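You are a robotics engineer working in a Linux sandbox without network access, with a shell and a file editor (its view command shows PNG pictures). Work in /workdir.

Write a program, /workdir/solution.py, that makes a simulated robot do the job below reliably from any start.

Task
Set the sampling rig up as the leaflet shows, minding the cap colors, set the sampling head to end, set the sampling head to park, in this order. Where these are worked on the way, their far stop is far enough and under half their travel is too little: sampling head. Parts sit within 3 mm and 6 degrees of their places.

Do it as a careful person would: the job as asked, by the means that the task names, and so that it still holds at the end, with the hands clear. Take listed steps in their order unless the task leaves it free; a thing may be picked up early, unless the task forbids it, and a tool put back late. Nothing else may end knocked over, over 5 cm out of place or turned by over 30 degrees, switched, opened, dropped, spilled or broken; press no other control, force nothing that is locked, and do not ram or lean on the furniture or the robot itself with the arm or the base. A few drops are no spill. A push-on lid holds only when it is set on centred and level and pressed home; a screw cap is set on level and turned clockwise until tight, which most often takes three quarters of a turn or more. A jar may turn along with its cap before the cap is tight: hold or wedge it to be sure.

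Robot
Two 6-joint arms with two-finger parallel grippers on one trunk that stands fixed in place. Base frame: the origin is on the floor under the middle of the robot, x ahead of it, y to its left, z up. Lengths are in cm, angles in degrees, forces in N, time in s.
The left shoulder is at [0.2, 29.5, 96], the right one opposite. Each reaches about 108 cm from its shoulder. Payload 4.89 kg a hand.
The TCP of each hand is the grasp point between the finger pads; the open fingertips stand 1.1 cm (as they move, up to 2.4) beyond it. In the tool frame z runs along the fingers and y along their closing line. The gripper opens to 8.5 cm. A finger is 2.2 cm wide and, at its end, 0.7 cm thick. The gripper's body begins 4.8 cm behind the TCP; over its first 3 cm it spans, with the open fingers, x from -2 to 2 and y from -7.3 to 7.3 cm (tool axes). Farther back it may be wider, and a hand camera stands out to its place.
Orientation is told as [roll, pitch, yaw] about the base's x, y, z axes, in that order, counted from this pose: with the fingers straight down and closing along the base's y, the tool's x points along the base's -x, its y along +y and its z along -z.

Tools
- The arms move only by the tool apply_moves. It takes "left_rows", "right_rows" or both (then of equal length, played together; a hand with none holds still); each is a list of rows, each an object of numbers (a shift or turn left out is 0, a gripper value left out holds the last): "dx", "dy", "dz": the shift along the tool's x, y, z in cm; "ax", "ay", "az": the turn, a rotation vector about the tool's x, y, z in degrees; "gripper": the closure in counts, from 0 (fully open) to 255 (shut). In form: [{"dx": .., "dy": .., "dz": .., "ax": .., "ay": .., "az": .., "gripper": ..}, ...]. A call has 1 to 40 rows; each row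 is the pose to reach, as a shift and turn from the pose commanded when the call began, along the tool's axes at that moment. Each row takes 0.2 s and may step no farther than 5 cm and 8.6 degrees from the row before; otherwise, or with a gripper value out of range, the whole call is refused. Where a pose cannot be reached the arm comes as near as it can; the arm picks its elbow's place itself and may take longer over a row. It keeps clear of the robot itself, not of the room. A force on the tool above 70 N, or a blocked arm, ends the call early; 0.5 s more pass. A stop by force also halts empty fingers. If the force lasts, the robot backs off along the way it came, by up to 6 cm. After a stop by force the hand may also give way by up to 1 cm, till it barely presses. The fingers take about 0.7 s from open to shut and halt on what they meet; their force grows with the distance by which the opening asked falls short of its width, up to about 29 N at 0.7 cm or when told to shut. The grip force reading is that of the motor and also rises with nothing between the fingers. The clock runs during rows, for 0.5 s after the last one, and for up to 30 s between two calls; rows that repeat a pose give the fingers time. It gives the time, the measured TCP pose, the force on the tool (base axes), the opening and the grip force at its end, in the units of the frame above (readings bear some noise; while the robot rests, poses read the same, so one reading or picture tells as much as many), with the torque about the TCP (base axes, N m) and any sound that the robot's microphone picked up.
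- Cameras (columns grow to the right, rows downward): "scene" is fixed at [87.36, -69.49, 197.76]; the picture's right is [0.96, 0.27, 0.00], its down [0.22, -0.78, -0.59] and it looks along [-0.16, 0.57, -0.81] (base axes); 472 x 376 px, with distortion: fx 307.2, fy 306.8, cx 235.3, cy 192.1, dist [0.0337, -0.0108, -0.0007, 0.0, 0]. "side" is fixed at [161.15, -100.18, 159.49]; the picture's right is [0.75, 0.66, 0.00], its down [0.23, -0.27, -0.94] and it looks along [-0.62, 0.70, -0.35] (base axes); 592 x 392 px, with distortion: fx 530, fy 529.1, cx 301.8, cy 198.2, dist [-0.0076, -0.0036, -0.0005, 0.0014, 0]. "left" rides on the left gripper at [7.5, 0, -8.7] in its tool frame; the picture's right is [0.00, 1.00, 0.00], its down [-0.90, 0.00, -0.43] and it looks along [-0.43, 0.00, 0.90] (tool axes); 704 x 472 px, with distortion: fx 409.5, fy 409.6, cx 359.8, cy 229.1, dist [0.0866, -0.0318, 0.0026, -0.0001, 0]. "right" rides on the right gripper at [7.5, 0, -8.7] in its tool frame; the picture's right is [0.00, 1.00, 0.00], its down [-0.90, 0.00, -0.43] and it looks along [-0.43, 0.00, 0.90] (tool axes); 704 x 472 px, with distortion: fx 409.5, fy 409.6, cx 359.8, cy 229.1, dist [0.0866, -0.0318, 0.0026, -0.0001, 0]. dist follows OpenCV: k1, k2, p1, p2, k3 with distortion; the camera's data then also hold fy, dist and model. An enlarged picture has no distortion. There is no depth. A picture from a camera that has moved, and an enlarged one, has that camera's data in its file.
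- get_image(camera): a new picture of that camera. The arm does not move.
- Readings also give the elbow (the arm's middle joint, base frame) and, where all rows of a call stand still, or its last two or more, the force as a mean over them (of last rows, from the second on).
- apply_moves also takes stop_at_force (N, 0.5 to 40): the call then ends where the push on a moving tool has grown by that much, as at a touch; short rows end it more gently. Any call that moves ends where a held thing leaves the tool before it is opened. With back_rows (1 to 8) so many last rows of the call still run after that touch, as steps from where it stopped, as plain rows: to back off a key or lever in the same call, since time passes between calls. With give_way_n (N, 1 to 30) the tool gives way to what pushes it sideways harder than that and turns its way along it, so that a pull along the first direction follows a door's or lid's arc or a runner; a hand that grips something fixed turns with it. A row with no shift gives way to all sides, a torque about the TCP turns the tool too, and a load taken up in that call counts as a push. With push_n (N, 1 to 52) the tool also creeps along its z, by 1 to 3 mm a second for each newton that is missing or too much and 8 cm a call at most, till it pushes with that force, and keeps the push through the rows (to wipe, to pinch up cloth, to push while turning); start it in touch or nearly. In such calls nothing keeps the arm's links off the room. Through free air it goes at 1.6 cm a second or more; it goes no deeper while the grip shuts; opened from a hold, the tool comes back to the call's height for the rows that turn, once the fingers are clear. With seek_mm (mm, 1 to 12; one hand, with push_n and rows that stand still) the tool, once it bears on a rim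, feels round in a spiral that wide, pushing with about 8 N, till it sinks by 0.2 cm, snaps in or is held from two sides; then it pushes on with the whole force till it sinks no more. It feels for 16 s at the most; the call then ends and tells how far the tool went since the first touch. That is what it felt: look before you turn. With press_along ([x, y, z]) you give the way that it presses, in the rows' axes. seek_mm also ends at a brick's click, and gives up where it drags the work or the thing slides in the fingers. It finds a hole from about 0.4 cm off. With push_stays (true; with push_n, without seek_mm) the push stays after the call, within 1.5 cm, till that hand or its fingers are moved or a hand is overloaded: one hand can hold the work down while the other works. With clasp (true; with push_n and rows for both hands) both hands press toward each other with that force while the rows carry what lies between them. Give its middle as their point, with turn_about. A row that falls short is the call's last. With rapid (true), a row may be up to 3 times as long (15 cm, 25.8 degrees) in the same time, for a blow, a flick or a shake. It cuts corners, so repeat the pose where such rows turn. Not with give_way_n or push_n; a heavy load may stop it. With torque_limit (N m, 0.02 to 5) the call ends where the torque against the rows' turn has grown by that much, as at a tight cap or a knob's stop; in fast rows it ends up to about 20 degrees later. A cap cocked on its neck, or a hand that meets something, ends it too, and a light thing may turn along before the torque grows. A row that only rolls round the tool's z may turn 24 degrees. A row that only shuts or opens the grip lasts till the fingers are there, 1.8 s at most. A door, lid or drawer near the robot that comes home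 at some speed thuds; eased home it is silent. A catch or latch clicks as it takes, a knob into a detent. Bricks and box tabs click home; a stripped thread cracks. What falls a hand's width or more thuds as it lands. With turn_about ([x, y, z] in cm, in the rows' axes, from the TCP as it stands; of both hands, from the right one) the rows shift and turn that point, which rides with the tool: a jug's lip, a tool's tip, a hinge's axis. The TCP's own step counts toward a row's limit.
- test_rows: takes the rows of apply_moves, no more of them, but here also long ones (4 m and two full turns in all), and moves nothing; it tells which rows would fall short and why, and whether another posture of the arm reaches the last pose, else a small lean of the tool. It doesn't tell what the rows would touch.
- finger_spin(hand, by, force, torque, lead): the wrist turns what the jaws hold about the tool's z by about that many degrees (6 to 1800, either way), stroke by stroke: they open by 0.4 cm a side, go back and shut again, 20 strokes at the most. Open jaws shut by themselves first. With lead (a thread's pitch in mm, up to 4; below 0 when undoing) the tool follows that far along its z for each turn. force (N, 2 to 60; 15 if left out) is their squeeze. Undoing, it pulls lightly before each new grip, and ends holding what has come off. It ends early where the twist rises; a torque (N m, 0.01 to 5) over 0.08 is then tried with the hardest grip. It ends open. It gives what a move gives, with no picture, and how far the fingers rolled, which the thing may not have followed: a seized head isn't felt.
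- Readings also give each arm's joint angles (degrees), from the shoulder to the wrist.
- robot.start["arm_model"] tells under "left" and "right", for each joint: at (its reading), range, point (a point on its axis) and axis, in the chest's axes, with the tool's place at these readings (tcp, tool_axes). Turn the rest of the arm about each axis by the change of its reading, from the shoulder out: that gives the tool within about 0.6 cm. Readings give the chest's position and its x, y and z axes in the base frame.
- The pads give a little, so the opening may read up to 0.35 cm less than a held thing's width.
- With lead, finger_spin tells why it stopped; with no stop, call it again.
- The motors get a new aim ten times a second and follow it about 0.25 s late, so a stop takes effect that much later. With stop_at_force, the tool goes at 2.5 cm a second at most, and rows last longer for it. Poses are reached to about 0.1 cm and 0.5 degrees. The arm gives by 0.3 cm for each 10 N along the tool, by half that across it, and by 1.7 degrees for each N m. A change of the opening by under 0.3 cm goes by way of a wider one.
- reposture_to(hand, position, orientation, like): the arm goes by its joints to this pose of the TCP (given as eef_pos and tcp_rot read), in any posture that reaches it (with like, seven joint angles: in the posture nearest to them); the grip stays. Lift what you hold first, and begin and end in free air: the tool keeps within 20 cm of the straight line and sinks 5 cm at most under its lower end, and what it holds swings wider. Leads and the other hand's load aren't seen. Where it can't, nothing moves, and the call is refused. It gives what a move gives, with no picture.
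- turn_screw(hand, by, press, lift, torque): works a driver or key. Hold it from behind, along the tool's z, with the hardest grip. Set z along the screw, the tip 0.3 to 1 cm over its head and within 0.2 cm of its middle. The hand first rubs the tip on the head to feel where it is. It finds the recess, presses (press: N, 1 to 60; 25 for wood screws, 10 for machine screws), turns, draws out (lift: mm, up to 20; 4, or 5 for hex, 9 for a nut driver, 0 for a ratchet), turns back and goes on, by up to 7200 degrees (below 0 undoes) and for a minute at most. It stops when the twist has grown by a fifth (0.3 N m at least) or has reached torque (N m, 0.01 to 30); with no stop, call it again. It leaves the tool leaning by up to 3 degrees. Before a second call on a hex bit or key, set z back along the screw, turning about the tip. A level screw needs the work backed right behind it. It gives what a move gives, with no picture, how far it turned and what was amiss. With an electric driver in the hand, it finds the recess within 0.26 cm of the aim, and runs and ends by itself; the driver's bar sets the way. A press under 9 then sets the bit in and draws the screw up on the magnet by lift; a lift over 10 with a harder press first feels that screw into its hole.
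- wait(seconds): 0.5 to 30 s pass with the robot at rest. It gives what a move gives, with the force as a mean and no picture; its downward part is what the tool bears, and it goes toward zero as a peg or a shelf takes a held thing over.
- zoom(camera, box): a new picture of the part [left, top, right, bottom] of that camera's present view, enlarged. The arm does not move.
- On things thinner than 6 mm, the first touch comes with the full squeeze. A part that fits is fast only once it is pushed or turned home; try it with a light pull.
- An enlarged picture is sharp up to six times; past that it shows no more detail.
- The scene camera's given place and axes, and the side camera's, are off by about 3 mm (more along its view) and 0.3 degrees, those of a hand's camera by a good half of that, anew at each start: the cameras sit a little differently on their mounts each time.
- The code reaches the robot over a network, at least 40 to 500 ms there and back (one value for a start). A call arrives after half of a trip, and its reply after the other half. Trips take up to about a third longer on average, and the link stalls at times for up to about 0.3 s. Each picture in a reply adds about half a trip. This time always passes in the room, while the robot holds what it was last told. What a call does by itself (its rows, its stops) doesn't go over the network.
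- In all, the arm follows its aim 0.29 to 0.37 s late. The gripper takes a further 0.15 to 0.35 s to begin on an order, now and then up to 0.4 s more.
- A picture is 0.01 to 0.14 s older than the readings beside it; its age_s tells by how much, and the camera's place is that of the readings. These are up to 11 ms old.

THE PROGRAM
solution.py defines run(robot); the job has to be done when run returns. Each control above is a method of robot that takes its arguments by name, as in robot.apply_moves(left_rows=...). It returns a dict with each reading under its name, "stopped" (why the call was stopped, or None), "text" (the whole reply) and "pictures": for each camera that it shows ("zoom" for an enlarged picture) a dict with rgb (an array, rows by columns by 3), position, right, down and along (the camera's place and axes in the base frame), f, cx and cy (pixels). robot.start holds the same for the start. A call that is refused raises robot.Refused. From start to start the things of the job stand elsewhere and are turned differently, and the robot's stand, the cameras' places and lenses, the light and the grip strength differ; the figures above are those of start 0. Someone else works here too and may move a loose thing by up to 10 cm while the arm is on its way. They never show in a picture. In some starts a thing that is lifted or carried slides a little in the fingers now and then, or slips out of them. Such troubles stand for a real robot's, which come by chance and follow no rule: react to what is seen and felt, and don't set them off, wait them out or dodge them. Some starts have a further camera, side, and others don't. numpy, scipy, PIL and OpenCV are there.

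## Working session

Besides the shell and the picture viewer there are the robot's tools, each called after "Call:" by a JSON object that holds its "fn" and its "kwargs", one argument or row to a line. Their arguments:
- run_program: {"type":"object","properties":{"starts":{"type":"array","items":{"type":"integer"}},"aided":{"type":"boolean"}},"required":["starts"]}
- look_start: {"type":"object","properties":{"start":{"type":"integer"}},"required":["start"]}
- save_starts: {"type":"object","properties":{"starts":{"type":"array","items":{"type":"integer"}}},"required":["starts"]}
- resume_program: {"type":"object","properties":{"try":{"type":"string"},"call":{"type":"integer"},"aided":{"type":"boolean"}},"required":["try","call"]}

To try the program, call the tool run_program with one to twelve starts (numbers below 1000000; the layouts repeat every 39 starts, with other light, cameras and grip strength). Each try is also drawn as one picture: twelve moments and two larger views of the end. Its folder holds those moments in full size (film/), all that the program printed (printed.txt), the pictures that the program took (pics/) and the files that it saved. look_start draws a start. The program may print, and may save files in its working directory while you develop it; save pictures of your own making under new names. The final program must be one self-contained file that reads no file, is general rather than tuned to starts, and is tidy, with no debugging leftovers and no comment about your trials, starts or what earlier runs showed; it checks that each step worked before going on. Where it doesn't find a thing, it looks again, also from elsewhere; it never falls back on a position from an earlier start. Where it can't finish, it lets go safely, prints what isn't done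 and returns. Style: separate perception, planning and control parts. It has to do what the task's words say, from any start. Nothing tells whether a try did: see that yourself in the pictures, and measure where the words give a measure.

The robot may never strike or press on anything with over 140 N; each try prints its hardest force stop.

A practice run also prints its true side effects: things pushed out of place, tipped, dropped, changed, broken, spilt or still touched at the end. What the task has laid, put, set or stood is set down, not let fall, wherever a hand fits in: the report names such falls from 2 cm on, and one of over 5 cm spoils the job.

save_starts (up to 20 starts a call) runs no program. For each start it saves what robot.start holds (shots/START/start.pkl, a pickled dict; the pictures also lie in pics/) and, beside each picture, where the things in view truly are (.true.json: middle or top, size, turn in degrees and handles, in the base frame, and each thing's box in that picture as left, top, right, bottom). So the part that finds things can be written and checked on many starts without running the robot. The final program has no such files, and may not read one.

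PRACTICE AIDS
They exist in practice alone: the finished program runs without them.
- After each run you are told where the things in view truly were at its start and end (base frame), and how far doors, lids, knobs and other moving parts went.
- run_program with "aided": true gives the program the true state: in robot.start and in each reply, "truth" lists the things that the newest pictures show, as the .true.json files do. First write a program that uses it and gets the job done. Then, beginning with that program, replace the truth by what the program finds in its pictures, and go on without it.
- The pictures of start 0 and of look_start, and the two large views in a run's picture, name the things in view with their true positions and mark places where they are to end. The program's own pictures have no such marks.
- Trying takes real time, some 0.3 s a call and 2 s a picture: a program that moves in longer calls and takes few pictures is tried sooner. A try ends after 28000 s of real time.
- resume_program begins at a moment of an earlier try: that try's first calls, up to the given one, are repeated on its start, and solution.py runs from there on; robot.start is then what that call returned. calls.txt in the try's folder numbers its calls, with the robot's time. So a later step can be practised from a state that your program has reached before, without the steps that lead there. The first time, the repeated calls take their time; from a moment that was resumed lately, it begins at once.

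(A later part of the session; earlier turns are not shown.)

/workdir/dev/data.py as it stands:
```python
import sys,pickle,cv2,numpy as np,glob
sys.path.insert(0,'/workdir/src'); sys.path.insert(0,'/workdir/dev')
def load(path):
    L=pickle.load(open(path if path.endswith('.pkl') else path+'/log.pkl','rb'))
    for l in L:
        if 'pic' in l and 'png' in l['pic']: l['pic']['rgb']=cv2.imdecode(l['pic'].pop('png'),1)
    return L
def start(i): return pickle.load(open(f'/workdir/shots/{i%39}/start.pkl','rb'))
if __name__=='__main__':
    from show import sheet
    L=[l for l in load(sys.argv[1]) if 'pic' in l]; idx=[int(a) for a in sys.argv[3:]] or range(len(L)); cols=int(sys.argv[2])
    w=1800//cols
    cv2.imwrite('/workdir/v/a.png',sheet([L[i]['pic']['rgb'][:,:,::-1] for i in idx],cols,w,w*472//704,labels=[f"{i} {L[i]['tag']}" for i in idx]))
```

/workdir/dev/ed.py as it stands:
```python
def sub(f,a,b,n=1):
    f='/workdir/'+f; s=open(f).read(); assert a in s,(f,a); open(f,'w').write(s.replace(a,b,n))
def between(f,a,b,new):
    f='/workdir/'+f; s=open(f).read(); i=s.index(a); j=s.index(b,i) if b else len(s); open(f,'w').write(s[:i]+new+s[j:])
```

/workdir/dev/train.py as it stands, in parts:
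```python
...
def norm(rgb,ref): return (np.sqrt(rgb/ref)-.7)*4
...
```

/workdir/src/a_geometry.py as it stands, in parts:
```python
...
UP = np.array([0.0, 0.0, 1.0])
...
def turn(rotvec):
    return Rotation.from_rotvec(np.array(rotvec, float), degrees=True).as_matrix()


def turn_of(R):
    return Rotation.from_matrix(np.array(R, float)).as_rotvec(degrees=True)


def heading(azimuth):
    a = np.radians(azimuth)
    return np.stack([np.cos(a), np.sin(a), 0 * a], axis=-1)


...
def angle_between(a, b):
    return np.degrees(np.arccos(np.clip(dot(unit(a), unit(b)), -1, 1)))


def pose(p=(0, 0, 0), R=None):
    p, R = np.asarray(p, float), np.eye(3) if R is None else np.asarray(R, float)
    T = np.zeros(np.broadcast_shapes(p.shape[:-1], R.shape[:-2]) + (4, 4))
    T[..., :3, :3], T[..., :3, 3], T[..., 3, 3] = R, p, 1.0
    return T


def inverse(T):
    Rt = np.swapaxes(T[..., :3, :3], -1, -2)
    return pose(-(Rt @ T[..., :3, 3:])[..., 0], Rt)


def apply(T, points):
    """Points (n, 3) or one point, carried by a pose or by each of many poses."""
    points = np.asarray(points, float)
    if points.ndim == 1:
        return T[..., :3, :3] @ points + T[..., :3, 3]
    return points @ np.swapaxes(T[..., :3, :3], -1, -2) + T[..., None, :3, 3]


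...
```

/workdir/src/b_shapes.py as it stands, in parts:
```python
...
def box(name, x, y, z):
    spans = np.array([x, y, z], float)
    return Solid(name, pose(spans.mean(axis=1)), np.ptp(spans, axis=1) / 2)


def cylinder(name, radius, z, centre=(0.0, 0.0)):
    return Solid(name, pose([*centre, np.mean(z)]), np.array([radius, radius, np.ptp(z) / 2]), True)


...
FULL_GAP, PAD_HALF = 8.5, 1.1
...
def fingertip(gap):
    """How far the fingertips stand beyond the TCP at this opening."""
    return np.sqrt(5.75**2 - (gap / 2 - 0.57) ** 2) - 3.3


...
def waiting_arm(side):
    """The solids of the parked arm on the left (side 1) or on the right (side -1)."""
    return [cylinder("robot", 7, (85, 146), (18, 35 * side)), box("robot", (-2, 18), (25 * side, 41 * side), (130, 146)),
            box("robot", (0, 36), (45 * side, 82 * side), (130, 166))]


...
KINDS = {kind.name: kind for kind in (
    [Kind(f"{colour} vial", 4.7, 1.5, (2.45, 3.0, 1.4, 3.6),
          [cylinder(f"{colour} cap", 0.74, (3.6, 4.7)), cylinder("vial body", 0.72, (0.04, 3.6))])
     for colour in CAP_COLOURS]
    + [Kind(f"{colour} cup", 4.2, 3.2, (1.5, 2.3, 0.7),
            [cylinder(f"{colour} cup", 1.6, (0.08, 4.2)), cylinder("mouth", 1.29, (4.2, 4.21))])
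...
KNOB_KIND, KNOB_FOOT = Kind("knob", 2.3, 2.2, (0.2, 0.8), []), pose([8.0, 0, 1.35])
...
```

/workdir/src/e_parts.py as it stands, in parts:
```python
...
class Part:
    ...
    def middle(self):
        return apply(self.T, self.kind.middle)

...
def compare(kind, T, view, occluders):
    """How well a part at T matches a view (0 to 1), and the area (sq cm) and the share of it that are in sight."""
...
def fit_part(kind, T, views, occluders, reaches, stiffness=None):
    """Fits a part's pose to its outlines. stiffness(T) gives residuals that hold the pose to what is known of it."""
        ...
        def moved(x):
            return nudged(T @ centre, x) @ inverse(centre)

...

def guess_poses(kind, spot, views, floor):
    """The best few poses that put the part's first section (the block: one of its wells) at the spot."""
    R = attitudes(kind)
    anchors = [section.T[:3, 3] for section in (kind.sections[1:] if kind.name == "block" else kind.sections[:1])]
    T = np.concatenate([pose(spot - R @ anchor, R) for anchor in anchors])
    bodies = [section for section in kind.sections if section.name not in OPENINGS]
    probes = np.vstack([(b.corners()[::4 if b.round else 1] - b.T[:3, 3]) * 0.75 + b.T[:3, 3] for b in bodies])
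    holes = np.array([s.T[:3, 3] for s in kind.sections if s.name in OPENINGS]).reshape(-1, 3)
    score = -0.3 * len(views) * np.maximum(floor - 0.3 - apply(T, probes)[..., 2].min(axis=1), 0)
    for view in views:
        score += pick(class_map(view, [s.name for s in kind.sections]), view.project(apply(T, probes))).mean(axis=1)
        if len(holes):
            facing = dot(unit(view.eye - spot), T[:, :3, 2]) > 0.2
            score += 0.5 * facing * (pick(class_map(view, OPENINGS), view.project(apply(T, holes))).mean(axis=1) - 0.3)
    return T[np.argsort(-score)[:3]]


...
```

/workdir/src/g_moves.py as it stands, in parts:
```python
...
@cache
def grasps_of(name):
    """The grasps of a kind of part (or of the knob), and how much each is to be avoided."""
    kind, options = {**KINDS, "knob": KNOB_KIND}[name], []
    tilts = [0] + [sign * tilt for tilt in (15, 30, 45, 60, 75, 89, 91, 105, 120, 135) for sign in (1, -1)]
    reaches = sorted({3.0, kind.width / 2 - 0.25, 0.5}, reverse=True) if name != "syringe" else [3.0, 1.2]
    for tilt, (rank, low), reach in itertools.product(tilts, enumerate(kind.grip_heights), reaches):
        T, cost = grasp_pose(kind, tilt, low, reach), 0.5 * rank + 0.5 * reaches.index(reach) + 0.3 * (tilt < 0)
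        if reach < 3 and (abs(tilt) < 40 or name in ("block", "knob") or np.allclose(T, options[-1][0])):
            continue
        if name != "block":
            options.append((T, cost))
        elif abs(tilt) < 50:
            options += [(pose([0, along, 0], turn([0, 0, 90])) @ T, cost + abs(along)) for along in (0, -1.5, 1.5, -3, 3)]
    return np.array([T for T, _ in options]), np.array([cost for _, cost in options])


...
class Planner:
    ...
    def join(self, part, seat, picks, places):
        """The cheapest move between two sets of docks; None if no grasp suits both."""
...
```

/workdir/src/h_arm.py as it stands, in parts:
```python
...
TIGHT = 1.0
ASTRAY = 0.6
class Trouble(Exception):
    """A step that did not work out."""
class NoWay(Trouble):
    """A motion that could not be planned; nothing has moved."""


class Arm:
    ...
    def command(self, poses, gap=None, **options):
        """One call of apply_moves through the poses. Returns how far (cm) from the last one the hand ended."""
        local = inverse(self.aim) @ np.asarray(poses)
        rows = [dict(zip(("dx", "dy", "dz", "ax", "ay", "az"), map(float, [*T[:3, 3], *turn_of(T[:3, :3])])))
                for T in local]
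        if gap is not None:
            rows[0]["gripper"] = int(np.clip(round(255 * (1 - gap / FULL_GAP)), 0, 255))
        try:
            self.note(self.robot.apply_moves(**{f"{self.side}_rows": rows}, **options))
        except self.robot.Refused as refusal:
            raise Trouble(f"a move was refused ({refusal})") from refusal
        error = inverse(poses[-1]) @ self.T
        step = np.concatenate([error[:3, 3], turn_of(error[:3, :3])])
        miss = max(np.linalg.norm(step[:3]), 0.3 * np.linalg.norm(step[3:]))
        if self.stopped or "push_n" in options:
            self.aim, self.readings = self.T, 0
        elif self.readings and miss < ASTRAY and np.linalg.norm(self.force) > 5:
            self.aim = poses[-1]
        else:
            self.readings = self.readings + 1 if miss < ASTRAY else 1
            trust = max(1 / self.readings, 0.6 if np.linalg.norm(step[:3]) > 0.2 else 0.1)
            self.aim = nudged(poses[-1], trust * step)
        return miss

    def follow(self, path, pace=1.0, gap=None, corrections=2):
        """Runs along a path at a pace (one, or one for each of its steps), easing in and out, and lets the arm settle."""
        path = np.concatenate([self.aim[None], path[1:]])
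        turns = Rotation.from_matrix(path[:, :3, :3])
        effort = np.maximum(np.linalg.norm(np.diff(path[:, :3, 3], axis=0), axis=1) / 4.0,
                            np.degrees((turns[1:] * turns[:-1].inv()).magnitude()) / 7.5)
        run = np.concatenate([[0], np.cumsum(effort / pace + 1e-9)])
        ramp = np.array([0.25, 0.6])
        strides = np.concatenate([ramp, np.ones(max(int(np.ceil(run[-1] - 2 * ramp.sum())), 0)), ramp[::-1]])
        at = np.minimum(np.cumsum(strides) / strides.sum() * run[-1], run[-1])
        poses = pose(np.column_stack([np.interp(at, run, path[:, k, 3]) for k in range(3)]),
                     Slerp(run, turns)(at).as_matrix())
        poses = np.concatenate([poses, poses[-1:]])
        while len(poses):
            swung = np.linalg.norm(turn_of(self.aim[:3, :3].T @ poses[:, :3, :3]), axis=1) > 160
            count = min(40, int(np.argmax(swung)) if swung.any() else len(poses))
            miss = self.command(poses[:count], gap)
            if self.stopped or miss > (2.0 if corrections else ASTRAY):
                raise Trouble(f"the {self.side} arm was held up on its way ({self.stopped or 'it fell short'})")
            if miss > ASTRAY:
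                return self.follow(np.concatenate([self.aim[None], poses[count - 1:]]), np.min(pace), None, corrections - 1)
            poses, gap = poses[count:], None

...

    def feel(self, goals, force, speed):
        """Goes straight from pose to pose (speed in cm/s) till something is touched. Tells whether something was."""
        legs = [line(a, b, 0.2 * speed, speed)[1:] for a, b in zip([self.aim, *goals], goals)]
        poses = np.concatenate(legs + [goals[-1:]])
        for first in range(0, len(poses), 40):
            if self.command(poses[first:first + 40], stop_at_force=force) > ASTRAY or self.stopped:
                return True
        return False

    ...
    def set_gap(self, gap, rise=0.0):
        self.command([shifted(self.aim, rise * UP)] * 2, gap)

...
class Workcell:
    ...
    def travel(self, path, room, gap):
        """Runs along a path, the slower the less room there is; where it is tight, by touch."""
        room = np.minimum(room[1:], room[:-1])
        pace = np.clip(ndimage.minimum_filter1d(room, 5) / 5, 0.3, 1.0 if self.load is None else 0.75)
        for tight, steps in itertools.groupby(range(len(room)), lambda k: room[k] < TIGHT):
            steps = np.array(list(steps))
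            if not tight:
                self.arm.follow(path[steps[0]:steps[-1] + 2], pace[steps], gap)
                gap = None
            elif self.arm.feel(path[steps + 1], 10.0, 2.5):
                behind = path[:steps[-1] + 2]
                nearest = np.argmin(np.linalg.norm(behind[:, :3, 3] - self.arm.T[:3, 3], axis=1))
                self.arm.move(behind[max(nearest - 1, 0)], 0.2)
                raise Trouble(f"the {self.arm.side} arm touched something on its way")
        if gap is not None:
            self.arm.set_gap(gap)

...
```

```bash
cd /workdir; cat src/j_handler.py src/k_job.py; cat dev/tr.sh; cat dev/spy.py
```

```text
from i_scout import *  # build: drop

# =====================================================================================
# Control: picking, seating and sliding
# =====================================================================================

NEEDLE_SEARCHES = ([(0, pivot) for pivot in (0, 3, -3, 6, -6, 9, -9)],  # shift along the closing line, turn about it
                   [(aside, pivot) for pivot in (0, 4, -4) for aside in (0, 0.45, -0.45)])


class Handler:
    """Carries out planned moves, checking each stage by sight and touch."""

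    def __init__(self, cell, scout):
        self.cell, self.scout = cell, scout

    @property
    def world(self):
        return self.cell.world

    def holds(self, width):
        return width - 0.7 < self.cell.arm.gap < width + 0.35

    def let_go(self, opening, rise=0.0):
        """Opens the fingers and draws them back."""
        cell, arm = self.cell, self.cell.arm
        arm.set_gap(max(opening, arm.gap + 0.6), rise)
        cell.load = None
        arm.move(backed_off(arm.aim), 0.4)

    def close_in(self, T, width, opening):
        """Comes to a tool pose by touch and shuts the fingers on something of this width."""
        arm = self.cell.arm
        arm.move(backed_off(T, 4.5), 0.3)
        if arm.feel([T], 6.0, 2.0) and np.linalg.norm(arm.T[:3, 3] - T[:3, 3]) > 0.2:
            problem = "the hand met something on its way in"
        else:
            arm.set_gap(0.0)
            if self.holds(width):
                return
            problem = f"the fingers shut to {arm.gap:.1f} cm instead of {width:.1f} cm"
        self.world.misses.append(T)
        self.let_go(opening)
        raise Trouble(problem)

    def pick_up(self, move):
        cell, part = self.cell, move.part
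        arm, grasp = cell.use(move.side), inverse(part.T) @ move.pick
        cell.go(backed_off(move.pick), move.opening)
        if not self.scout.confirm(part):
            raise Trouble("something has been moved")
        self.close_in(part.T @ grasp, part.kind.width, move.opening)
        held = inverse(arm.T) @ part.T
        cell.load = part, centred(part.kind, held)
        part.seat, part.views = None, []
        arm.move(shifted(arm.aim, lift_for(part) * UP), 0.25)

    def hover(self, seat, near):
        """Brings the part in hand over its seat. Returns the tool pose that seats it, near a given one; None if there is none."""
        cell = self.cell
        place = cell.planner.placing(cell.arm.side, *cell.load, seat, near)
        if place is not None:
            cell.go(shifted(place, (seat.depth + OVER_RIM) * UP))
        return place

    def line_up_by_sight(self, seat, place):
        """Yields tool poses that seat the part, each after a look at how it is held."""
        cell, attempts = self.cell, 0
        for _ in range(6):
            (part, held), place = cell.load, self.hover(seat, place)
            if place is None or attempts == 2:
                return
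            self.scout.look_in_hand()
            ends = np.outer([0, part.kind.height], UP)
            if np.linalg.norm(apply(cell.load[1], ends) - apply(held, ends), axis=1).max() < 0.3:
                attempts += 1
                yield seating(seat.T, place, cell.load[1], part.kind)

    def line_up_by_touch(self, seat, near):
        """Yields a tool pose for each way in which the syringe may have pivoted: its hub hides the needle from the camera."""
        cell = self.cell
        for guesses in NEEDLE_SEARCHES:
            part, held = cell.load
            hub = pose(apply(held, part.kind.sections[0].T[:3, 3]))
            for aside, pivot in guesses:
                cell.load = part, nudged(hub, [0, aside, 0, 0, pivot, 0]) @ inverse(hub) @ held
                place = self.hover(seat, near)
                if place is not None:
                    yield place
            cell.load = part, held
            self.scout.look_in_hand()

    def lower(self, seat, place):
        """Lowers the part in hand till it bears, and works it in if it catches. Tells whether it is then in."""
        arm = self.cell.arm

        def left():
            return arm.T[2, 3] - place[2, 3]

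        arm.move(shifted(place, (seat.depth + OVER_RIM - 0.2) * UP), 0.3)
        if not arm.feel([shifted(place, -1.0 * UP)], 3.0, 0.6 if seat.depth < 4 else 1.0):
            return False
        if not seat.depth:
            return left() < OVER_RIM - 0.25
        for way in (dict(push_n=7.0, give_way_n=1.5), dict(push_n=8.0, seek_mm=4.0)):
            if left() < 0.27 or left() > min(seat.depth + 0.7, 7.5):
                break
            arm.press_down(2 if "seek_mm" in way else 5 + int(left() / 0.32), **way)
        return left() < np.clip(0.45 * seat.depth, 0.35, 1.5)

    def release(self, seat):
        """Lets go of the part in hand at a seat."""
        part = self.cell.carried()
        part.T, part.seat = frame_along(seat.T[:3, 3], seat.T[:3, 2], part.T[:3, 0]), seat.name
        self.let_go(part.kind.width + PLAY + 0.1, 0.12)
        self.scout.picture(part.middle)

    def put_down(self, seat, place):
        cell, arm = self.cell, self.cell.arm
        line_up = self.line_up_by_touch if seat.depth == HUB_HEIGHT else self.line_up_by_sight
        for place in line_up(seat, place):
            if self.lower(seat, place):
                return self.release(seat)
            arm.move(shifted(arm.aim, (place[2, 3] + seat.depth + OVER_RIM - arm.aim[2, 3]) * UP), 0.25)
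        self.world.misses.append(place)
        raise Trouble(f"the {cell.carried().kind.name} does not go in")

    def has_slipped_out(self):
        """Tells whether the part has left the hand; if so, it is to be looked for below."""
        cell, part = self.cell, self.cell.carried()
        cell.arm.set_gap(0.0)
        if self.holds(part.kind.width):
            return False
        cell.load = None
        part.T = shifted(part.T, (self.world.level_under(part.middle) + 1 - part.middle[2]) * UP)
        self.scout.lose(part)
        cell.arm.set_gap(part.kind.width + 1.5)
        return True

    def set_down_as_held(self):
        """Lowers the part in hand onto the nearest free place as it is, till it touches, and lets go."""
        cell, part = self.cell, self.cell.carried()
        for seat in cell.planner.resting_places(part, part.T[:3, :3], part.middle, 8):
            place = seat.T @ inverse(cell.load[1])
            if cell.go_to_any([(cell.arm.side, shifted(place, 2 * UP))]):
                if cell.arm.feel([shifted(place, -2 * UP)], 3.0, 0.8):
                    return self.release(seat)
        raise Trouble(f"there is no free place for the {part.kind.name}")

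    def empty_hand(self):
        """After trouble: sets down whatever is still in the hand, properly if that can be done."""
        cell = self.cell
        for attempt in range(5):
            try:
                if cell.load is None or self.has_slipped_out():
                    return
                part, held = cell.carried(), cell.load[1]
                stops = cell.planner.passing_places(part, part.middle)[attempt:] if attempt < 3 else []
                places = ((stop, cell.planner.placing(cell.arm.side, part, held, stop, cell.arm.T)) for stop in stops)
                stop, place = next(((stop, place) for stop, place in places if place is not None), (None, None))
                return self.put_down(stop, place) if stop else self.set_down_as_held()
            except Trouble as trouble:
                print(f"Setting down again: {trouble}.")
        raise Trouble("the part in hand could not be set down")

    def carry_out(self, move):
        self.pick_up(move)
        self.put_down(move.seat, move.place)
        if move.seat.T[2, 3] + move.seat.depth > self.world.head[2, 3] - 1:
            self.scout.find_head()

    def draw_head(self, goal):
        """Takes the head by its knob as far toward an end of the rail as one grip can, feeling for the stop."""
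        cell, world = self.cell, self.world
        way = np.sign(goal - HEAD_TRAVEL / 2)
        plan = cell.planner.slide(goal + 0.6 * way)
        if plan is None:
            raise Trouble("the knob cannot be reached")
        side, grip, opening, reach = plan
        arm, start, along = cell.use(side), world.travel, -world.stage[:3, 1]
        cell.go(backed_off(grip), opening)
        self.close_in(grip, KNOB_KIND.width, opening)
        grip = arm.aim
        try:
            if way * (reach - start) > 2.5:
                arm.feel([shifted(grip, (reach - start - 2 * way) * along)], 12.0, 2.5)
            arm.feel([shifted(grip, (reach - start) * along)], 5.0, 0.6)
        finally:
            self.scout.note_travel(float(np.clip(start + dot(arm.T[:3, 3] - grip[:3, 3], along), 0, HEAD_TRAVEL)))
            self.let_go(opening)

    def slide_to(self, goal):
        """Slides the head to its stop at one end of the rail, and sees that it is there."""
        for _ in range(6):
            try:
                self.draw_head(goal)
            except Trouble as trouble:
                print(f"Sliding again: {trouble}.")
            self.scout.find_head()
            if abs(self.world.travel - goal) < 0.3:
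                return
        raise Trouble("the head does not reach its stop")
from j_handler import *  # build: drop

# =====================================================================================
# The job
# =====================================================================================

TASKS = ["set the sampling rig up", "set the head to END", "set the head to PARK"]
MOST_TRIES_FOR_A_SEAT = 18


class Job:
    """Sets the rig up step by step as the leaflet shows, and then runs the head to END and back to PARK."""

    def __init__(self, robot):
        self.cell = Workcell(robot)
        self.scout = Scout(self.cell)
        self.handler = Handler(self.cell, self.scout)
        self.steps, self.tries = [], Counter()
        self.undone = list(TASKS)

    @property
    def world(self):
        return self.cell.world

    def prepare(self):
        """Finds everything and turns the leaflet into steps, each of which names the kind of part for some seats."""
        self.cell.make_ready()
        self.scout.calibrate(self.scout.find_rig())
        self.scout.find_head()
        vials, cups = self.scout.read_leaflet(VIAL_PANEL), self.scout.read_leaflet(CUP_PANEL)
        self.steps = [{"block": "block"},
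                      {f"well {k}": f"{colour} vial" for k, colour in enumerate(vials, 1)},
                      {f"{ring} ring": f"{colour} cup" for ring, colour in zip(CUP_SEATS, cups)},
                      {"pocket 1": "rinse vial", "pocket 2": "rinse vial"},
                      {"hole": "syringe"}]
        self.scout.find_missing()

    def empty_seats(self, step):
        """The seats of a step that are not filled, once any part found at its seat has been counted in."""
        for name, kind in step.items():
            for part in self.world.parts:
                if part.kind.name == kind and not part.seat and part.views and not self.world.seated(name):
                    self.scout.count_in(part, self.world.seat(name))
        return {name: kind for name, kind in step.items() if not self.world.seated(name)}

    def advance(self, seats):
        """One move toward filling one of these seats: lying parts first, while there is most room at their seats."""
        options = [(self.tries[name] // 3, round(part.T[2, 2], 1), name, part) for name, kind in seats.items()
                   for part in self.world.parts if part.kind.name == kind and not part.seat]
        if self.scout.lost_at or not options:
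            self.tries.update(dict.fromkeys(seats, 0.5 if options else 4))
            return self.scout.find_missing()
        *_, name, part = min(options, key=lambda option: option[:3])
        self.tries[name] += 1
        if not self.scout.study(part) or self.scout.lost_at or self.scout.count_in(part, self.world.seat(name)):
            return None
        move = self.cell.planner.next_move(part, self.world.seat(name))
        if move is None:
            raise Trouble(f"no way to take the {part.kind.name}")
        if move.part is part or self.scout.study(move.part):
            self.handler.carry_out(move)
        return None

    def check(self, step):
        """Looks the parts of a step over. Tells whether all of them sit properly."""
        self.scout.inspect([self.world.seated(name) for name in step])
        return not self.empty_seats(step)

    def set_up(self):
        """Works at the first step that is not done, and looks each one over when it is, till all are."""
        checked = set()
        while len(checked) < len(self.steps):
            number, step = next((k, step) for k, step in enumerate(self.steps) if self.empty_seats(step) or k not in checked)
            checked.discard(number)
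            seats = self.empty_seats(step)
            if any(self.tries[name] > MOST_TRIES_FOR_A_SEAT for name in seats):
                raise Trouble(f"could not fill: {', '.join(seats)}")
            try:
                if seats:
                    self.advance(seats)
                elif self.check(step):
                    checked.add(number)
            except Trouble as trouble:
                print(f"Trying again: {trouble}.")
                self.tries.update(dict.fromkeys(step, 0.25))
                self.handler.empty_hand()

    def still_set_up(self):
        return all(not self.empty_seats(step) and self.check(step) for step in self.steps)

    def run(self):
        self.prepare()
        for _ in range(3):
            self.undone = list(TASKS)
            self.set_up()
            for goal in (HEAD_TRAVEL, 0.0):
                self.undone.pop(0)
                self.handler.slide_to(goal)
            if self.still_set_up():
                self.undone = []
                return
        self.undone = TASKS[:1]
        raise Trouble("the rig does not stay set up")

    def stand_down(self):
        """Leaves the hands empty and clear of the rig."""
        for action in (self.handler.empty_hand, self.cell.park):
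            try:
                action()
            except Trouble as trouble:
                print(f"While standing down: {trouble}.")


def run(robot):
    job = Job(robot)
    try:
        job.run()
        print("Done: the rig is set up, and its head has been at END and is back at PARK.")
    except Trouble as trouble:
        print(f"Stopped: {trouble}. Not done: {'; '.join(job.undone)}.")
    job.stand_down()
for d in runs/$1*; do echo "== ${d##*start}"; grep "PRINT [TSW]\|] lose\|False\|missing \['\|STOPPED" $d/notes.txt | grep -v "study .* False\|sank and" | cut -c1-140 | awk '{k=$0; sub(/^\[[^]]*\] /,"",k); if (c[k]++<2) print}' | head -${2:-10}; done
from k_job import *  # build: drop
import os, pickle, time, traceback
LIMIT, began = globals().get('LIMIT', 3300), time.time()
_run = run
np.set_printoptions(precision=2, suppress=True, linewidth=200)


def run(robot):
    log, notes, state = [], [], dict(job=None, t=0, n=0)

    def say(*a):
        notes.append(f"[{state['n']} {state['t']:.0f}s] " + " ".join(str(x) for x in a))
        open("notes.txt", "a").write(notes[-1] + "\n")

    class Spy:
        Refused, start = robot.Refused, robot.start

        def __getattr__(self, name):
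            def call(**kw):
                if time.time() - began > LIMIT or os.path.exists("/workdir/STOP"):
                    raise RuntimeError("out of practice time")
                r = getattr(robot, name)(**kw)
                state["n"] += 1
                state["t"] = r.get("t", state["t"])
                state["truth"] = r.get("truth", [])
                job = state["job"]
                cell = job.cell
                if name in ("zoom", "get_image"):
                    pic = dict(list(r["pictures"].values())[0])
                    rgb = pic.pop("rgb")
                    pic["png"] = cv2.imencode(".png", rgb, [cv2.IMWRITE_PNG_COMPRESSION, 1])[1]
                    w, arm = cell.world, cell.arms[kw["camera"]]
                    import sys
                    f, names = sys._getframe(), []
                    while f:
                        names.append(f.f_code.co_name)
                        f = f.f_back
                    tag = next((n for n in names[2:] if n not in ("picture",)), "")
                    log.append(dict(n=state["n"], tag=tag, side=arm.side, pic=pic, truth=r.get("truth", []), gap=arm.gap, tool=arm.T, mount=arm.mount_error,
                                    world=w and (w.stage, w.board, w.travel, [(p.kind.name, p.T, p.seat) for p in w.parts]),
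                                    load=cell.load and (cell.load[0].kind.name, cell.load[1])))
                else:
                    side = "left" if "left_rows" in kw else "right" if "right_rows" in kw else cell.arm.side
                    log.append(dict(n=state["n"], tag=name, side=side, opts={k: v for k, v in kw.items() if "rows" not in k}, rows=len(kw.get(side + "_rows", [])),
                                    reply={k: v for k, v in r.items() if k not in ("pictures",) and not k.startswith(OTHER[side])}))
                    if r["stopped"] and not kw.get("stop_at_force") and not kw.get("seek_mm"):
                        say("STOPPED", r["stopped"])
                return r
            return call

    def true_of(part, T=None):
        words = {"rinse vial": "rinse", "cream cup": "cream", "orange cup": "orange", "block": "five-well", "syringe": "syringe"}
        word = words.get(part.kind.name, part.kind.name.split()[0] + "-capped scr")
        T = part.T if T is None else T
        middle = apply(T, part.kind.middle)
        c = [t for t in state.get("truth", []) if word in t["name"]]
        if not c:
            return ""
        t = min(c, key=lambda t: np.linalg.norm(middle - t["centre"]))
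        return f"err {middle - t['centre']} tilt {angle_between(T[:3, 2], UP):.1f}/{t['tilt']}"

    Spy.say, Spy.true_of = staticmethod(say), staticmethod(true_of)

    def wrap_(cls, name, after):
        f = getattr(cls, name)

        def g(self, *a, **k):
            try:
                r = f(self, *a, **k)
            except Trouble as e:
                if not isinstance(e, NoWay) or name != "go":
                    say(name, "raised", e)
                raise
            text = after(self, r, *a)
            if text is not None:
                say(name, text)
            return r
        setattr(cls, name, g)

    def tl(T):
        return round(angle_between(T[:3, 2], -UP))
    init = Job.__init__

    def init2(self, r):
        init(self, r)
        state["job"] = self
    Job.__init__ = init2
    wrap_(Scout, "calibrate", lambda s, r, *a: f"{s.world.stage[:3, 3]} {azimuth_of(s.world.stage[:3, 0]):.2f} {s.cell.usable}")
    wrap_(Scout, "find_head", lambda s, r: f"{s.world.travel:.2f}")
    wrap_(Scout, "search", lambda s, r, v, *a: f"{len(v)} views, missing {s.missing()}")
    wrap_(Scout, "lose", lambda s, r, p: f"{p.kind.name} {p.middle} {true_of(p)}")
    wrap_(Scout, "study", lambda s, r, p: None if r else f"{p.kind.name} {r} {true_of(p)}")
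    wrap_(Scout, "confirm", lambda s, r, p: f"{p.kind.name} {r} {true_of(p)}")
    wrap_(Scout, "look_in_hand", lambda s, r: f"gap {s.cell.arm.gap} {true_of(s.cell.load[0], s.cell.arm.T @ s.cell.load[1])}")
    wrap_(Scout, "inspect", lambda s, r, ps: "; ".join(f"{p.kind.name} {p.seat} {true_of(p)}" for p in ps))
    wrap_(Planner, "next_move", lambda s, m, p, *a: f"{p.kind.name} " + (f"[{m.part.kind.name}] {m.side} tilts {tl(m.pick)}/{tl(m.place)} to {m.seat.name} cost {m.cost:.1f} open {m.opening:.1f}" if m else "none"))
    wrap_(Planner, "slide", lambda s, m, *a: f"{m and (m[0], tl(m[1]), m[2:])}")
    wrap_(Handler, "close_in", lambda s, r, T, *a: f"gap {s.cell.arm.gap} off {s.cell.arm.T[:3, 3] - T[:3, 3]} F {s.cell.arm.force}")
    wrap_(Handler, "lower", lambda s, r, seat, T: f"{r} off {s.cell.arm.T[:3, 3] - T[:3, 3]} F {s.cell.arm.force}")
    wrap_(Handler, "release", lambda s, r, seat: f"{seat.name}")
    wrap_(Arm, "press_down", lambda s, r, *a: f"{s.T[:3, 3]} F {s.force}")
    for name in ("put_down", "hover", "pick_up", "slide_to", "empty_hand", "draw_head"):
        wrap_(Handler, name, lambda *a: None)
    import builtins
    globals()["print"] = lambda *a: (say("PRINT", *a), builtins.print(*a) if str(a[0])[:4] in ("Done", "Stop", "Whil") or str(a[0])[0].isdigit() else None)
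    try:
        _run(Spy())
    except Exception:
        builtins.print("".join(traceback.format_exc().splitlines(True)[-1 if "practice time" in traceback.format_exc() else -8:]))
        notes.append(traceback.format_exc())
    pickle.dump(log, open("log.pkl", "wb"))
    open("notes.txt", "w").write("\n".join(notes) + "\n")
    print(state["n"], "calls", sum("pic" in e for e in log), "pictures", round(time.process_time()), "s cpu", round(time.time() - began), "s real")
```

```bash
cd /workdir; for s in 95 96; do echo == $s; grep -n "STOPPED\|PRINT" runs/019_start$s/notes.txt | head -12 | cut -c1-260; done; cat dev/p1.py | head -70
```

```text
== 95
62:[230 609s] PRINT Trying again: the right arm was held up on its way (it fell short).
64:[231 611s] PRINT Trying again: the right arm was held up on its way (it fell short).
66:[232 613s] PRINT Trying again: the right arm was held up on its way (it fell short).
68:[233 616s] PRINT Trying again: the right arm was held up on its way (it fell short).
70:[234 618s] PRINT Trying again: the right arm was held up on its way (it fell short).
72:[235 620s] PRINT Trying again: the right arm was held up on its way (it fell short).
74:[236 622s] PRINT Trying again: the right arm was held up on its way (it fell short).
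76:[237 624s] PRINT Trying again: the right arm was held up on its way (it fell short).
78:[238 626s] PRINT Trying again: the right arm was held up on its way (it fell short).
80:[239 628s] PRINT Trying again: the right arm was held up on its way (it fell short).
82:[240 630s] PRINT Trying again: the right arm was held up on its way (it fell short).
84:[241 632s] PRINT Trying again: the right arm was held up on its way (it fell short).
== 96
4:[76 185s] PRINT Stopped: the right arm was held up on its way (it fell short). Not done: set the sampling rig up; set the head to END; set the head to PARK.
5:[78 194s] PRINT 78 calls 35 pictures 42 s cpu 281 s real
import sys,os,time; sys.path[:0]=['/workdir/src','/workdir/dev']
os.environ['OPENBLAS_NUM_THREADS']='1'
from data import *
from g_moves import *
np.set_printoptions(precision=1,suppress=True,linewidth=170)
RUNS={int(f.split('start')[1].split('.')[0])%39:f[:-6] for f in glob.glob('/workdir/data/*.parts')}
def world_of(i):
    cal=pickle.load(open(RUNS[i]+'.cal','rb')); P=pickle.load(open(RUNS[i]+'.parts','rb'))
    d=cal['stage'][:3,3]-cal['true_stage'][:3,3]
    w=World(cal['stage'],shifted(cal['true_board'],d),0.,[Part(KINDS[k],T) for k,T in P])
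    s=start(i); pass
    for p in w.parts:
        lv=w.level_under(p.middle)
        if abs(p.T[2,2])<.06 and abs(p.middle[2]-lv-p.kind.width/2)<.2: p.T=shifted(p.T,(lv+p.kind.width/2-.02-p.middle[2])*UP)
    return w,{side:Kinematics(s,side) for side in('left','right')}
STEPS=[[('block','block')],[(f'{c} vial',f'well {k+1}') for k,c in enumerate(('blue','red','white','green','yellow'))],[('cream cup','wash ring'),('orange cup','waste ring')],[('rinse vial','pocket 1'),('rinse vial','pocket 2')],[('syringe','hole')]]
def tilt(T): return round(angle_between(T[:3,2],-UP))
if __name__=='__main__':
  for i in [int(a) for a in sys.argv[1:]] or range(39):
    w,K=world_of(i); pl=Planner(K,w); t0=time.time(); out=[]
    for step in STEPS:
        todo=list(step)
        for _ in range(14):
            if not todo: break
            opts=[(p,n) for k,n in todo for p in w.parts if p.kind.name==k and not p.seat]
            p,n=min(opts,key=lambda o:round(o[0].T[2,2],1))
            m=pl.next_move(p,w.seat(n))
            if m is None: out.append(f'**FAIL {p.kind.name}**'); todo=[t for t in todo if t[1]!=n]; p.T=w.seat(n).T; p.seat=n; continue
            held=inverse(m.pick)@m.part.T; sp=Space(K[m.side],w.solids(m.part),(m.part.kind.width,),carry_balls(held,load_balls(m.part.kind)))
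            r=sp.route(shifted(m.pick,lift_for(m.part)*UP),shifted(m.place,(m.seat.depth+OVER_RIM)*UP),92.)
            if r is None: pickle.dump((sp,shifted(m.pick,lift_for(m.part)*UP),shifted(m.place,(m.seat.depth+OVER_RIM)*UP)),open(f'/tmp/nr_{i}_{m.part.kind.name[:3]}.pkl','wb'))
            out.append(f"{m.part.kind.name[:3]}{'' if m.seat.name else '~'}{m.side[0].upper()}{tilt(m.pick)}/{tilt(m.place)}:{m.cost:.0f}"+('' if r is not None else '**NOROUTE**'))
            m.part.T=m.seat.T; m.part.seat=m.seat.name
            if m.seat.name: todo=[t for t in todo if t[1]!=n]
    s=pl.slide(HEAD_TRAVEL+.5)
    print(i,' '.join(out),'| slide',s and (s[0][0],tilt(s[1]),round(s[3],1)),round(time.time()-t0),'s',flush=True)
```

```bash
cd /workdir/dev; python3 - <<'E'
from ed import *
sub('src/b_shapes.py','''    return [cylinder("robot", 7, (85, 146), (18, 35 * side)), box("robot", (-2, 18), (25 * side, 41 * side), (130, 146)),
            box("robot", (0, 36), (45 * side, 82 * side), (130, 166))]''',
'''    return [cylinder("robot", 7, (85, 146), (18, 35 * side)), cylinder("robot", 12, (124, 146), (18, 35 * side)),
            box("robot", (-2, 18), (25 * side, 41 * side), (130, 146)), box("robot", (0, 36), (45 * side, 82 * side), (130, 166))]''')
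sub('src/h_arm.py','''    """A motion that could not be planned; nothing has moved."""''','''    """A motion that could not be planned, or that the arm cannot follow. Nothing has been touched."""''')
sub('src/h_arm.py','''            if self.stopped or miss > (2.0 if corrections else ASTRAY):
                raise Trouble(f"the {self.side} arm was held up on its way ({self.stopped or 'it fell short'})")
''','''            if self.stopped:
                raise Trouble(f"the {self.side} arm was held up on its way ({self.stopped})")
            if miss > (2.0 if corrections else ASTRAY):
                raise NoWay(f"the {self.side} arm fell short")
''')
between('src/h_arm.py','''        for tight, steps in itertools.groupby(range(len(room))''','''        if gap is not None:
            self.arm.set_gap(gap)''','''        for tight, steps in itertools.groupby(range(len(room)), lambda k: room[k] < TIGHT):
            steps = np.array(list(steps))
            try:
                if not tight:
                    self.arm.follow(path[steps[0]:steps[-1] + 2], pace[steps], gap)
                    gap = None
                elif self.arm.feel(path[steps + 1], 10.0, 2.5):
                    raise Trouble(f"the {self.arm.side} arm touched something on its way")
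            except Trouble:
                self.arm.draw_back(path[:steps[-1] + 2])
                raise
''')
sub('src/h_arm.py','''    def feel(self, goals''','''    def draw_back(self, path):
        """Goes a few steps back along a path on which the hand has been held up."""
        away = inverse(self.T) @ path
        nearest = np.argmin(np.linalg.norm(away[:, :3, 3], axis=1) + 0.3 * np.linalg.norm(turn_of(away[:, :3, :3]), axis=1))
        self.follow(np.concatenate([self.aim[None], path[max(nearest - 1, 0)::-1][:3]]), 0.2)

    def feel(self, goals''')
E
cat ed.py; sed -n '/def travel/,/def park/p' ../src/h_arm.py; cat /tmp/label19.txt
```

```text
def sub(f,a,b,n=1):
    f='/workdir/'+f; s=open(f).read(); assert a in s,(f,a); open(f,'w').write(s.replace(a,b,n))
def between(f,a,b,new):
    f='/workdir/'+f; s=open(f).read(); i=s.index(a); j=s.index(b,i) if b else len(s); open(f,'w').write(s[:i]+new+s[j:])
    def travel(self, path, room, gap):
        """Runs along a path, the slower the less room there is; where it is tight, by touch."""
        room = np.minimum(room[1:], room[:-1])
        pace = np.clip(ndimage.minimum_filter1d(room, 5) / 5, 0.3, 1.0 if self.load is None else 0.75)
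        for tight, steps in itertools.groupby(range(len(room)), lambda k: room[k] < TIGHT):
            steps = np.array(list(steps))
            try:
                if not tight:
                    self.arm.follow(path[steps[0]:steps[-1] + 2], pace[steps], gap)
                    gap = None
                elif self.arm.feel(path[steps + 1], 10.0, 2.5):
                    raise Trouble(f"the {self.arm.side} arm touched something on its way")
            except Trouble:
                self.arm.draw_back(path[:steps[-1] + 2])
                raise
        if gap is not None:
            self.arm.set_gap(gap)

    def park(self):
019_start101 92
019_start102 99
019_start103 93
019_start104 98
019_start92 88
019_start93 110
019_start94 106
019_start95 59
019_start96 18
019_start97 90
019_start98 139
```

```bash
cd /workdir/dev; cat > /tmp/g1.py <<'E'
import sys; sys.path[:0]=['/workdir/src']
from g_moves import *
for name in ('red vial','cream cup','rinse vial','syringe','knob'):
    kind={**KINDS,'knob':KNOB_KIND}[name]
    G,c=grasps_of(name)
    axis=np.outer(np.linspace(0.15,kind.height-0.15,40),UP)
    out=[]
    for T,cost in zip(G,c):
        x,_,z=apply(inverse(T),axis).T; tip=fingertip(kind.width)
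        d=np.minimum(PAD_HALF-np.abs(x),np.minimum(tip-z,z-tip+3.75)).max()
        if d<0.45 and cost==cost and T[0,2]<=1e-6: out.append(f"t{angle_between(T[:3,2],-UP):.0f}c{cost:.1f}:{d:.2f}")
    print(name,len(G),' '.join(out))
E
python3 /tmp/g1.py
```

```text
red vial 148 t45c0.5:0.34 t45c1.0:0.35 t45c1.5:0.34 t45c2.0:-0.07 t60c0.5:0.36 t60c1.0:0.26 t60c1.5:0.34 t60c2.0:-0.04 t75c0.5:0.39 t75c1.0:0.33 t75c1.5:0.40 t75c2.0:0.18 t105c0.5:0.39 t105c1.0:0.33 t105c1.5:0.40 t105c2.0:0.18 t120c0.5:0.36 t120c1.0:0.26 t120c1.5:0.34 t120c2.0:-0.04 t135c0.5:0.34 t135c1.0:0.35 t135c1.5:0.34 t135c2.0:-0.07
cream cup 147 t45c1.0:0.35 t45c1.5:0.35 t45c2.0:0.35 t60c1.0:0.36 t60c1.5:0.36 t60c2.0:0.36 t75c1.0:0.40 t75c1.5:0.39 t75c2.0:0.40 t105c1.0:0.40 t105c1.5:0.39 t105c2.0:0.40 t120c1.0:0.36 t120c1.5:0.36 t120c2.0:0.36 t135c1.0:0.35 t135c1.5:0.35 t135c2.0:0.35
rinse vial 212 t45c1.0:0.33 t45c1.5:0.31 t45c2.0:0.33 t45c2.5:0.07 t60c1.0:0.35 t60c1.5:0.34 t60c2.0:0.32 t60c2.5:0.06 t75c1.0:0.38 t75c1.5:0.40 t75c2.0:0.41 t75c2.5:0.23 t105c1.0:0.38 t105c1.5:0.40 t105c2.0:0.41 t105c2.5:0.23 t120c1.0:0.35 t120c1.5:0.34 t120c2.0:0.32 t120c2.5:0.06 t135c1.0:0.33 t135c1.5:0.31 t135c2.0:0.33 t135c2.5:0.07
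syringe 37 
knob 42 
```

```bash
cd /workdir/dev; python3 - <<'E'
from ed import *
sub('src/g_moves.py','''@cache
def grasps_of(name):''','''def pad_cover(kind, grasp):
    """How far inside the pads' edges the part's axis comes in a grasp."""
    x, _, z = apply(inverse(grasp), np.outer(np.linspace(0.15, kind.height - 0.15, 40), UP)).T
    return np.minimum(PAD_HALF - np.abs(x), fingertip(kind.width) - z).max()


@cache
def grasps_of(name):''')
sub('src/g_moves.py','''        if reach < 3 and (abs(tilt) < 40 or name in ("block", "knob") or np.allclose(T, options[-1][0])):
            continue
''','''        if reach < 3 and (abs(tilt) < 40 or name in ("block", "knob") or np.allclose(T, options[-1][0])) or pad_cover(kind, T) < 0.25:
            continue
''')
sub('src/e_parts.py','''def guess_poses(kind''','''def resting_poses(kind, middle, level):
    """The ways in which a round part can stand or lie on a level with its middle near this point."""
    standing = [(R, 0.0, kind.height / 2) for R in turn([[0, 0, 0], [180, 0, 0]])]
    lying = [(R, along, kind.width / 2) for R in turn(90 * heading(np.arange(0, 360, 22.5))) for along in (-0.8, 0, 0.8)]
    return [pose([*middle[:2], level + height], R) @ pose(along * UP - kind.middle) for R, along, height in standing + lying]


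def best_supported(kind, poses, views, occluders):
    """Fits the likeliest few of these poses, and returns the one that explains most of what the views show."""
    def evidence(T):
        return sum((match - 0.45) * area for match, area, _ in (compare(kind, T, view, occluders) for view in views))

    return max((fit_part(kind, T, views, occluders, (0.4, 0.2)) for T in sorted(poses, key=evidence)[-2:]), key=evidence)


def guess_poses(kind''')
E
sed -n '/def refit/,/def study/p' ../src/i_scout.py; ls ../dev; cat /tmp/label19.txt | tail -1; ps aux | grep label2 | head -2
```

```text
    def refit(self, part, views, level=None):
        """Fits a part to views anew, level if it seems to stand or lie on what is under it. Returns its worst match."""
        kind, occluders = part.kind, self.world.occluders(part)
        part.T = fit_part(kind, part.T, views, occluders, (0.4, 0.2))
        if part.T[2, 2] < 0.9 and kind.name != "block":
            along = [shifted(part.T, step * part.T[:3, 2]) for step in (0, -0.5, 0.5, -1, 1, -1.5, 1.5)]
            part.T = fit_part(kind, max(along, key=lambda T: agreement(kind, T, views, occluders)[0]), views, occluders, (0.4, 0.2))
        if level is None:
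            level = self.world.sleeve().T[2, 3] if kind.name == "syringe" else self.world.level_under(part.middle)
        tilt, height = angle_between(part.T[:3, 2], UP), part.middle[2] - level
        if tilt < 6 and abs(height - kind.height / 2) < 0.17:
            part.T = fit_part(kind, part.T, views, occluders, (0.25, 0.2), standing_on(level))
        elif abs(tilt - 90) < 3 and abs(height - kind.width / 2) < 0.2 and kind.name not in ("block", "syringe"):
            part.T = fit_part(kind, part.T, views, occluders, (0.25, 0.2), lying_on(level, kind))
        return min(agreement(kind, part.T, [view], occluders)[0] or 1.0 for view in views)

    def study(self, part):
__pycache__
build.py
collect.py
data.py
ed.py
fitstage.py
gt.py
label.py
label2.py
lg.py
lib0.py
old_solution.py
ov.py
p1.py
p2.py
p3.py
p4.py
p5.py
p6.py
pack.py
plot.py
prep.py
q1.py
q2.py
q3.py
q4.py
q5.py
rect.py
show.py
spy.py
t1.py
t2.py
t3.py
t4.py
t5.py
t6.py
t7.py
t8.py
t9.py
tilted.py
tr.sh
train.py
x1.py
x2.py
xlib.py
019_start99 134
agent    11802  0.0  0.0   4320  2680 ?        S    01:22   0:00 grep label2
```

```bash
cd /workdir; cat dev/train.py | head -80; ls data | sed 's/.*\.//' | sort | uniq -c; du -sh data runs; df -h . | tail -1
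```

```text
import os
os.environ['OPENBLAS_NUM_THREADS']='1'
import sys,glob,time,pickle,ctypes,numpy as np,cv2,multiprocessing as mp
cv2.setNumThreads(0)
lib=ctypes.CDLL(glob.glob(os.path.dirname(np.__file__)+'/../numpy.libs/libscipy_openblas*')[0]); G=lib.scipy_cblas_sgemm64_
i64,f32,vp=ctypes.c_int64,ctypes.c_float,ctypes.c_void_p
G.argtypes=[ctypes.c_int]*3+[i64]*3+[f32,vp,i64,vp,i64,f32,vp,i64]; G.restype=None
F=np.float32; NC=19
def gemm(ta,M,N,K,a,lda,b,ldb,beta,c,ldc): G(101,112 if ta else 111,111,M,N,K,1.,a,lda,b,ldb,beta,c,ldc)
# activations: (B,H+2,W+2,C) with zero border
def zb(y): y[:,0]=0;y[:,-1]=0;y[:,:,0]=0;y[:,:,-1]=0; return y
CH=384
def conv(x,w,y):  # y += conv(x)
    B,H,W,C=x.shape; D=w.shape[-1]; n0=W+1; n1=B*H*W-W-1; X,Y,Wp=x.ctypes.data,y.ctypes.data,w.ctypes.data
    for s in range(n0,n1,3*CH):
        e=min(s+3*CH,n1)
        for p in range(3):
            M=(e-s-p+2)//3
            if M<=0: continue
            for dy in range(3): gemm(0,M,D,3*C,X+4*C*(s+p+(dy-1)*W-1),3*C,Wp+4*dy*3*C*D,D,1.,Y+4*D*(s+p),3*D)
    return zb(y)
def convw(x,g):
    B,H,W,C=x.shape; D=g.shape[-1]; n0=W+1; n1=B*H*W-W-1; dw=np.zeros((3,3,C,D),F); X,Y,Wp=x.ctypes.data,g.ctypes.data,dw.ctypes.data
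    for s in range(n0,n1,3*CH):
        e=min(s+3*CH,n1)
        for p in range(3):
            M=(e-s-p+2)//3
            if M<=0: continue
            for dy in range(3): gemm(1,3*C,D,M,X+4*C*(s+p+(dy-1)*W-1),3*C,Y+4*D*(s+p),3*D,1.,Wp+4*dy*3*C*D,D)
    return dw
def pad(x):
    B,H,W,C=x.shape; y=np.empty((B,H+2,W+2,C),F); y[:,1:-1,1:-1]=x; return zb(y)
def s2d(x):
    B,H,W,C=x.shape; return x.reshape(B,H//2,2,W//2,2*C).transpose(0,1,3,2,4).reshape(B,H//2,W//2,4*C)
def d2s(x):
    B,H,W,C=x.shape; return x.reshape(B,H,W,2,C//2).transpose(0,1,3,2,4).reshape(B,2*H,2*W,C//4)
def mm(x,w): return (x.reshape(-1,x.shape[-1])@w).reshape(x.shape[:-1]+(w.shape[-1],))
def tm(x,g): return x.reshape(-1,x.shape[-1]).T@g.reshape(-1,g.shape[-1])
def csum(g): g=g.reshape(-1,g.shape[-1]); return np.ones(len(g),F)@g
# layers: down = fold 2x2 + 1x1; conv = 3x3; up = 1x1 + unfold + skip
LAYERS=[('down',3,16),('conv',16,16),('down',16,32),('conv',32,32),('down',32,32),('conv',32,32),('down',32,32),('conv',32,32),('conv',32,32),
        ('up',32,32),('conv',32,32),('up',32,32),('conv',32,32),('up',32,16),('conv',16,32),('out',32,NC)]
def init(rng):
    P=[]
    for k,a,b in LAYERS:
        if k=='down': w=rng.normal(0,(2/(4*a))**.5,(4*a,b))
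        elif k=='conv': w=rng.normal(0,((.5 if a==b else 2)/(9*a))**.5,(3,3,a,b))
        elif k=='up': w=np.tile(rng.normal(0,(.5/a)**.5,(a,b)),(1,4))
        else: w=rng.normal(0,.02,(a,b))
        bb=np.zeros(w.shape[-1])
        if k=='out': bb[0]=3
        P+=[w.astype(F),bb.astype(F)]
    return P
def forward(P,x):
    x=pad(x); T=[]; skips=[]
    for i,(k,a,b) in enumerate(LAYERS):
        w,bb=P[2*i],P[2*i+1]
        if k=='down':
            skips.append(x); u=s2d(x[:,1:-1,1:-1]); y=mm(u,w); y+=bb; y=pad(np.maximum(y,0,out=y)); T.append((u,y))
        elif k=='conv':
            y=x+bb if a==b else np.broadcast_to(bb,x.shape[:3]+(b,)).copy(); conv(x,w,y); np.maximum(y,0,out=y); T.append((x,y))
        elif k=='up':
            u=np.ascontiguousarray(x[:,1:-1,1:-1]); y=mm(u,w); y+=bb; y=pad(d2s(y)); y+=skips.pop(); T.append((u,y))
        else:
            u=x; y=(w.T@u.reshape(-1,a).T+bb[:,None]); T.append((u,y))
        x=y
    return x,T
def backward(P,T,g):
    D=[None]*len(P); sk=[]
    for i in range(len(LAYERS)-1,-1,-1):
        k,a,b=LAYERS[i]; w=P[2*i]; u,y=T[i]
        if k=='out': D[2*i]=(g@u.reshape(-1,a)).T; D[2*i+1]=g.sum(1); g=(g.T@w.T).reshape(u.shape)
        elif k=='conv':
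            g*=y>0; D[2*i]=convw(u,g); D[2*i+1]=csum(g)
            g=conv(g,np.ascontiguousarray(w[::-1,::-1].transpose(0,1,3,2)),g.copy() if a==b else np.zeros(u.shape,F))
        elif k=='up':
            sk.append(g); h=s2d(g[:,1:-1,1:-1]); D[2*i]=tm(u,h); D[2*i+1]=csum(h); g=pad(mm(h,w.T))
        else:
            g*=y>0; h=np.ascontiguousarray(g[:,1:-1,1:-1]); D[2*i]=tm(u,h); D[2*i+1]=csum(h)
            if i: g=pad(d2s(mm(h,w.T))); g+=sk.pop()
     39 cal
      1 npy
     39 parts
      6 pkl
      1 set
      8 txt
5.4G	data
6.1G	runs
/dev/vda        252G   16G   66G  20% /
```

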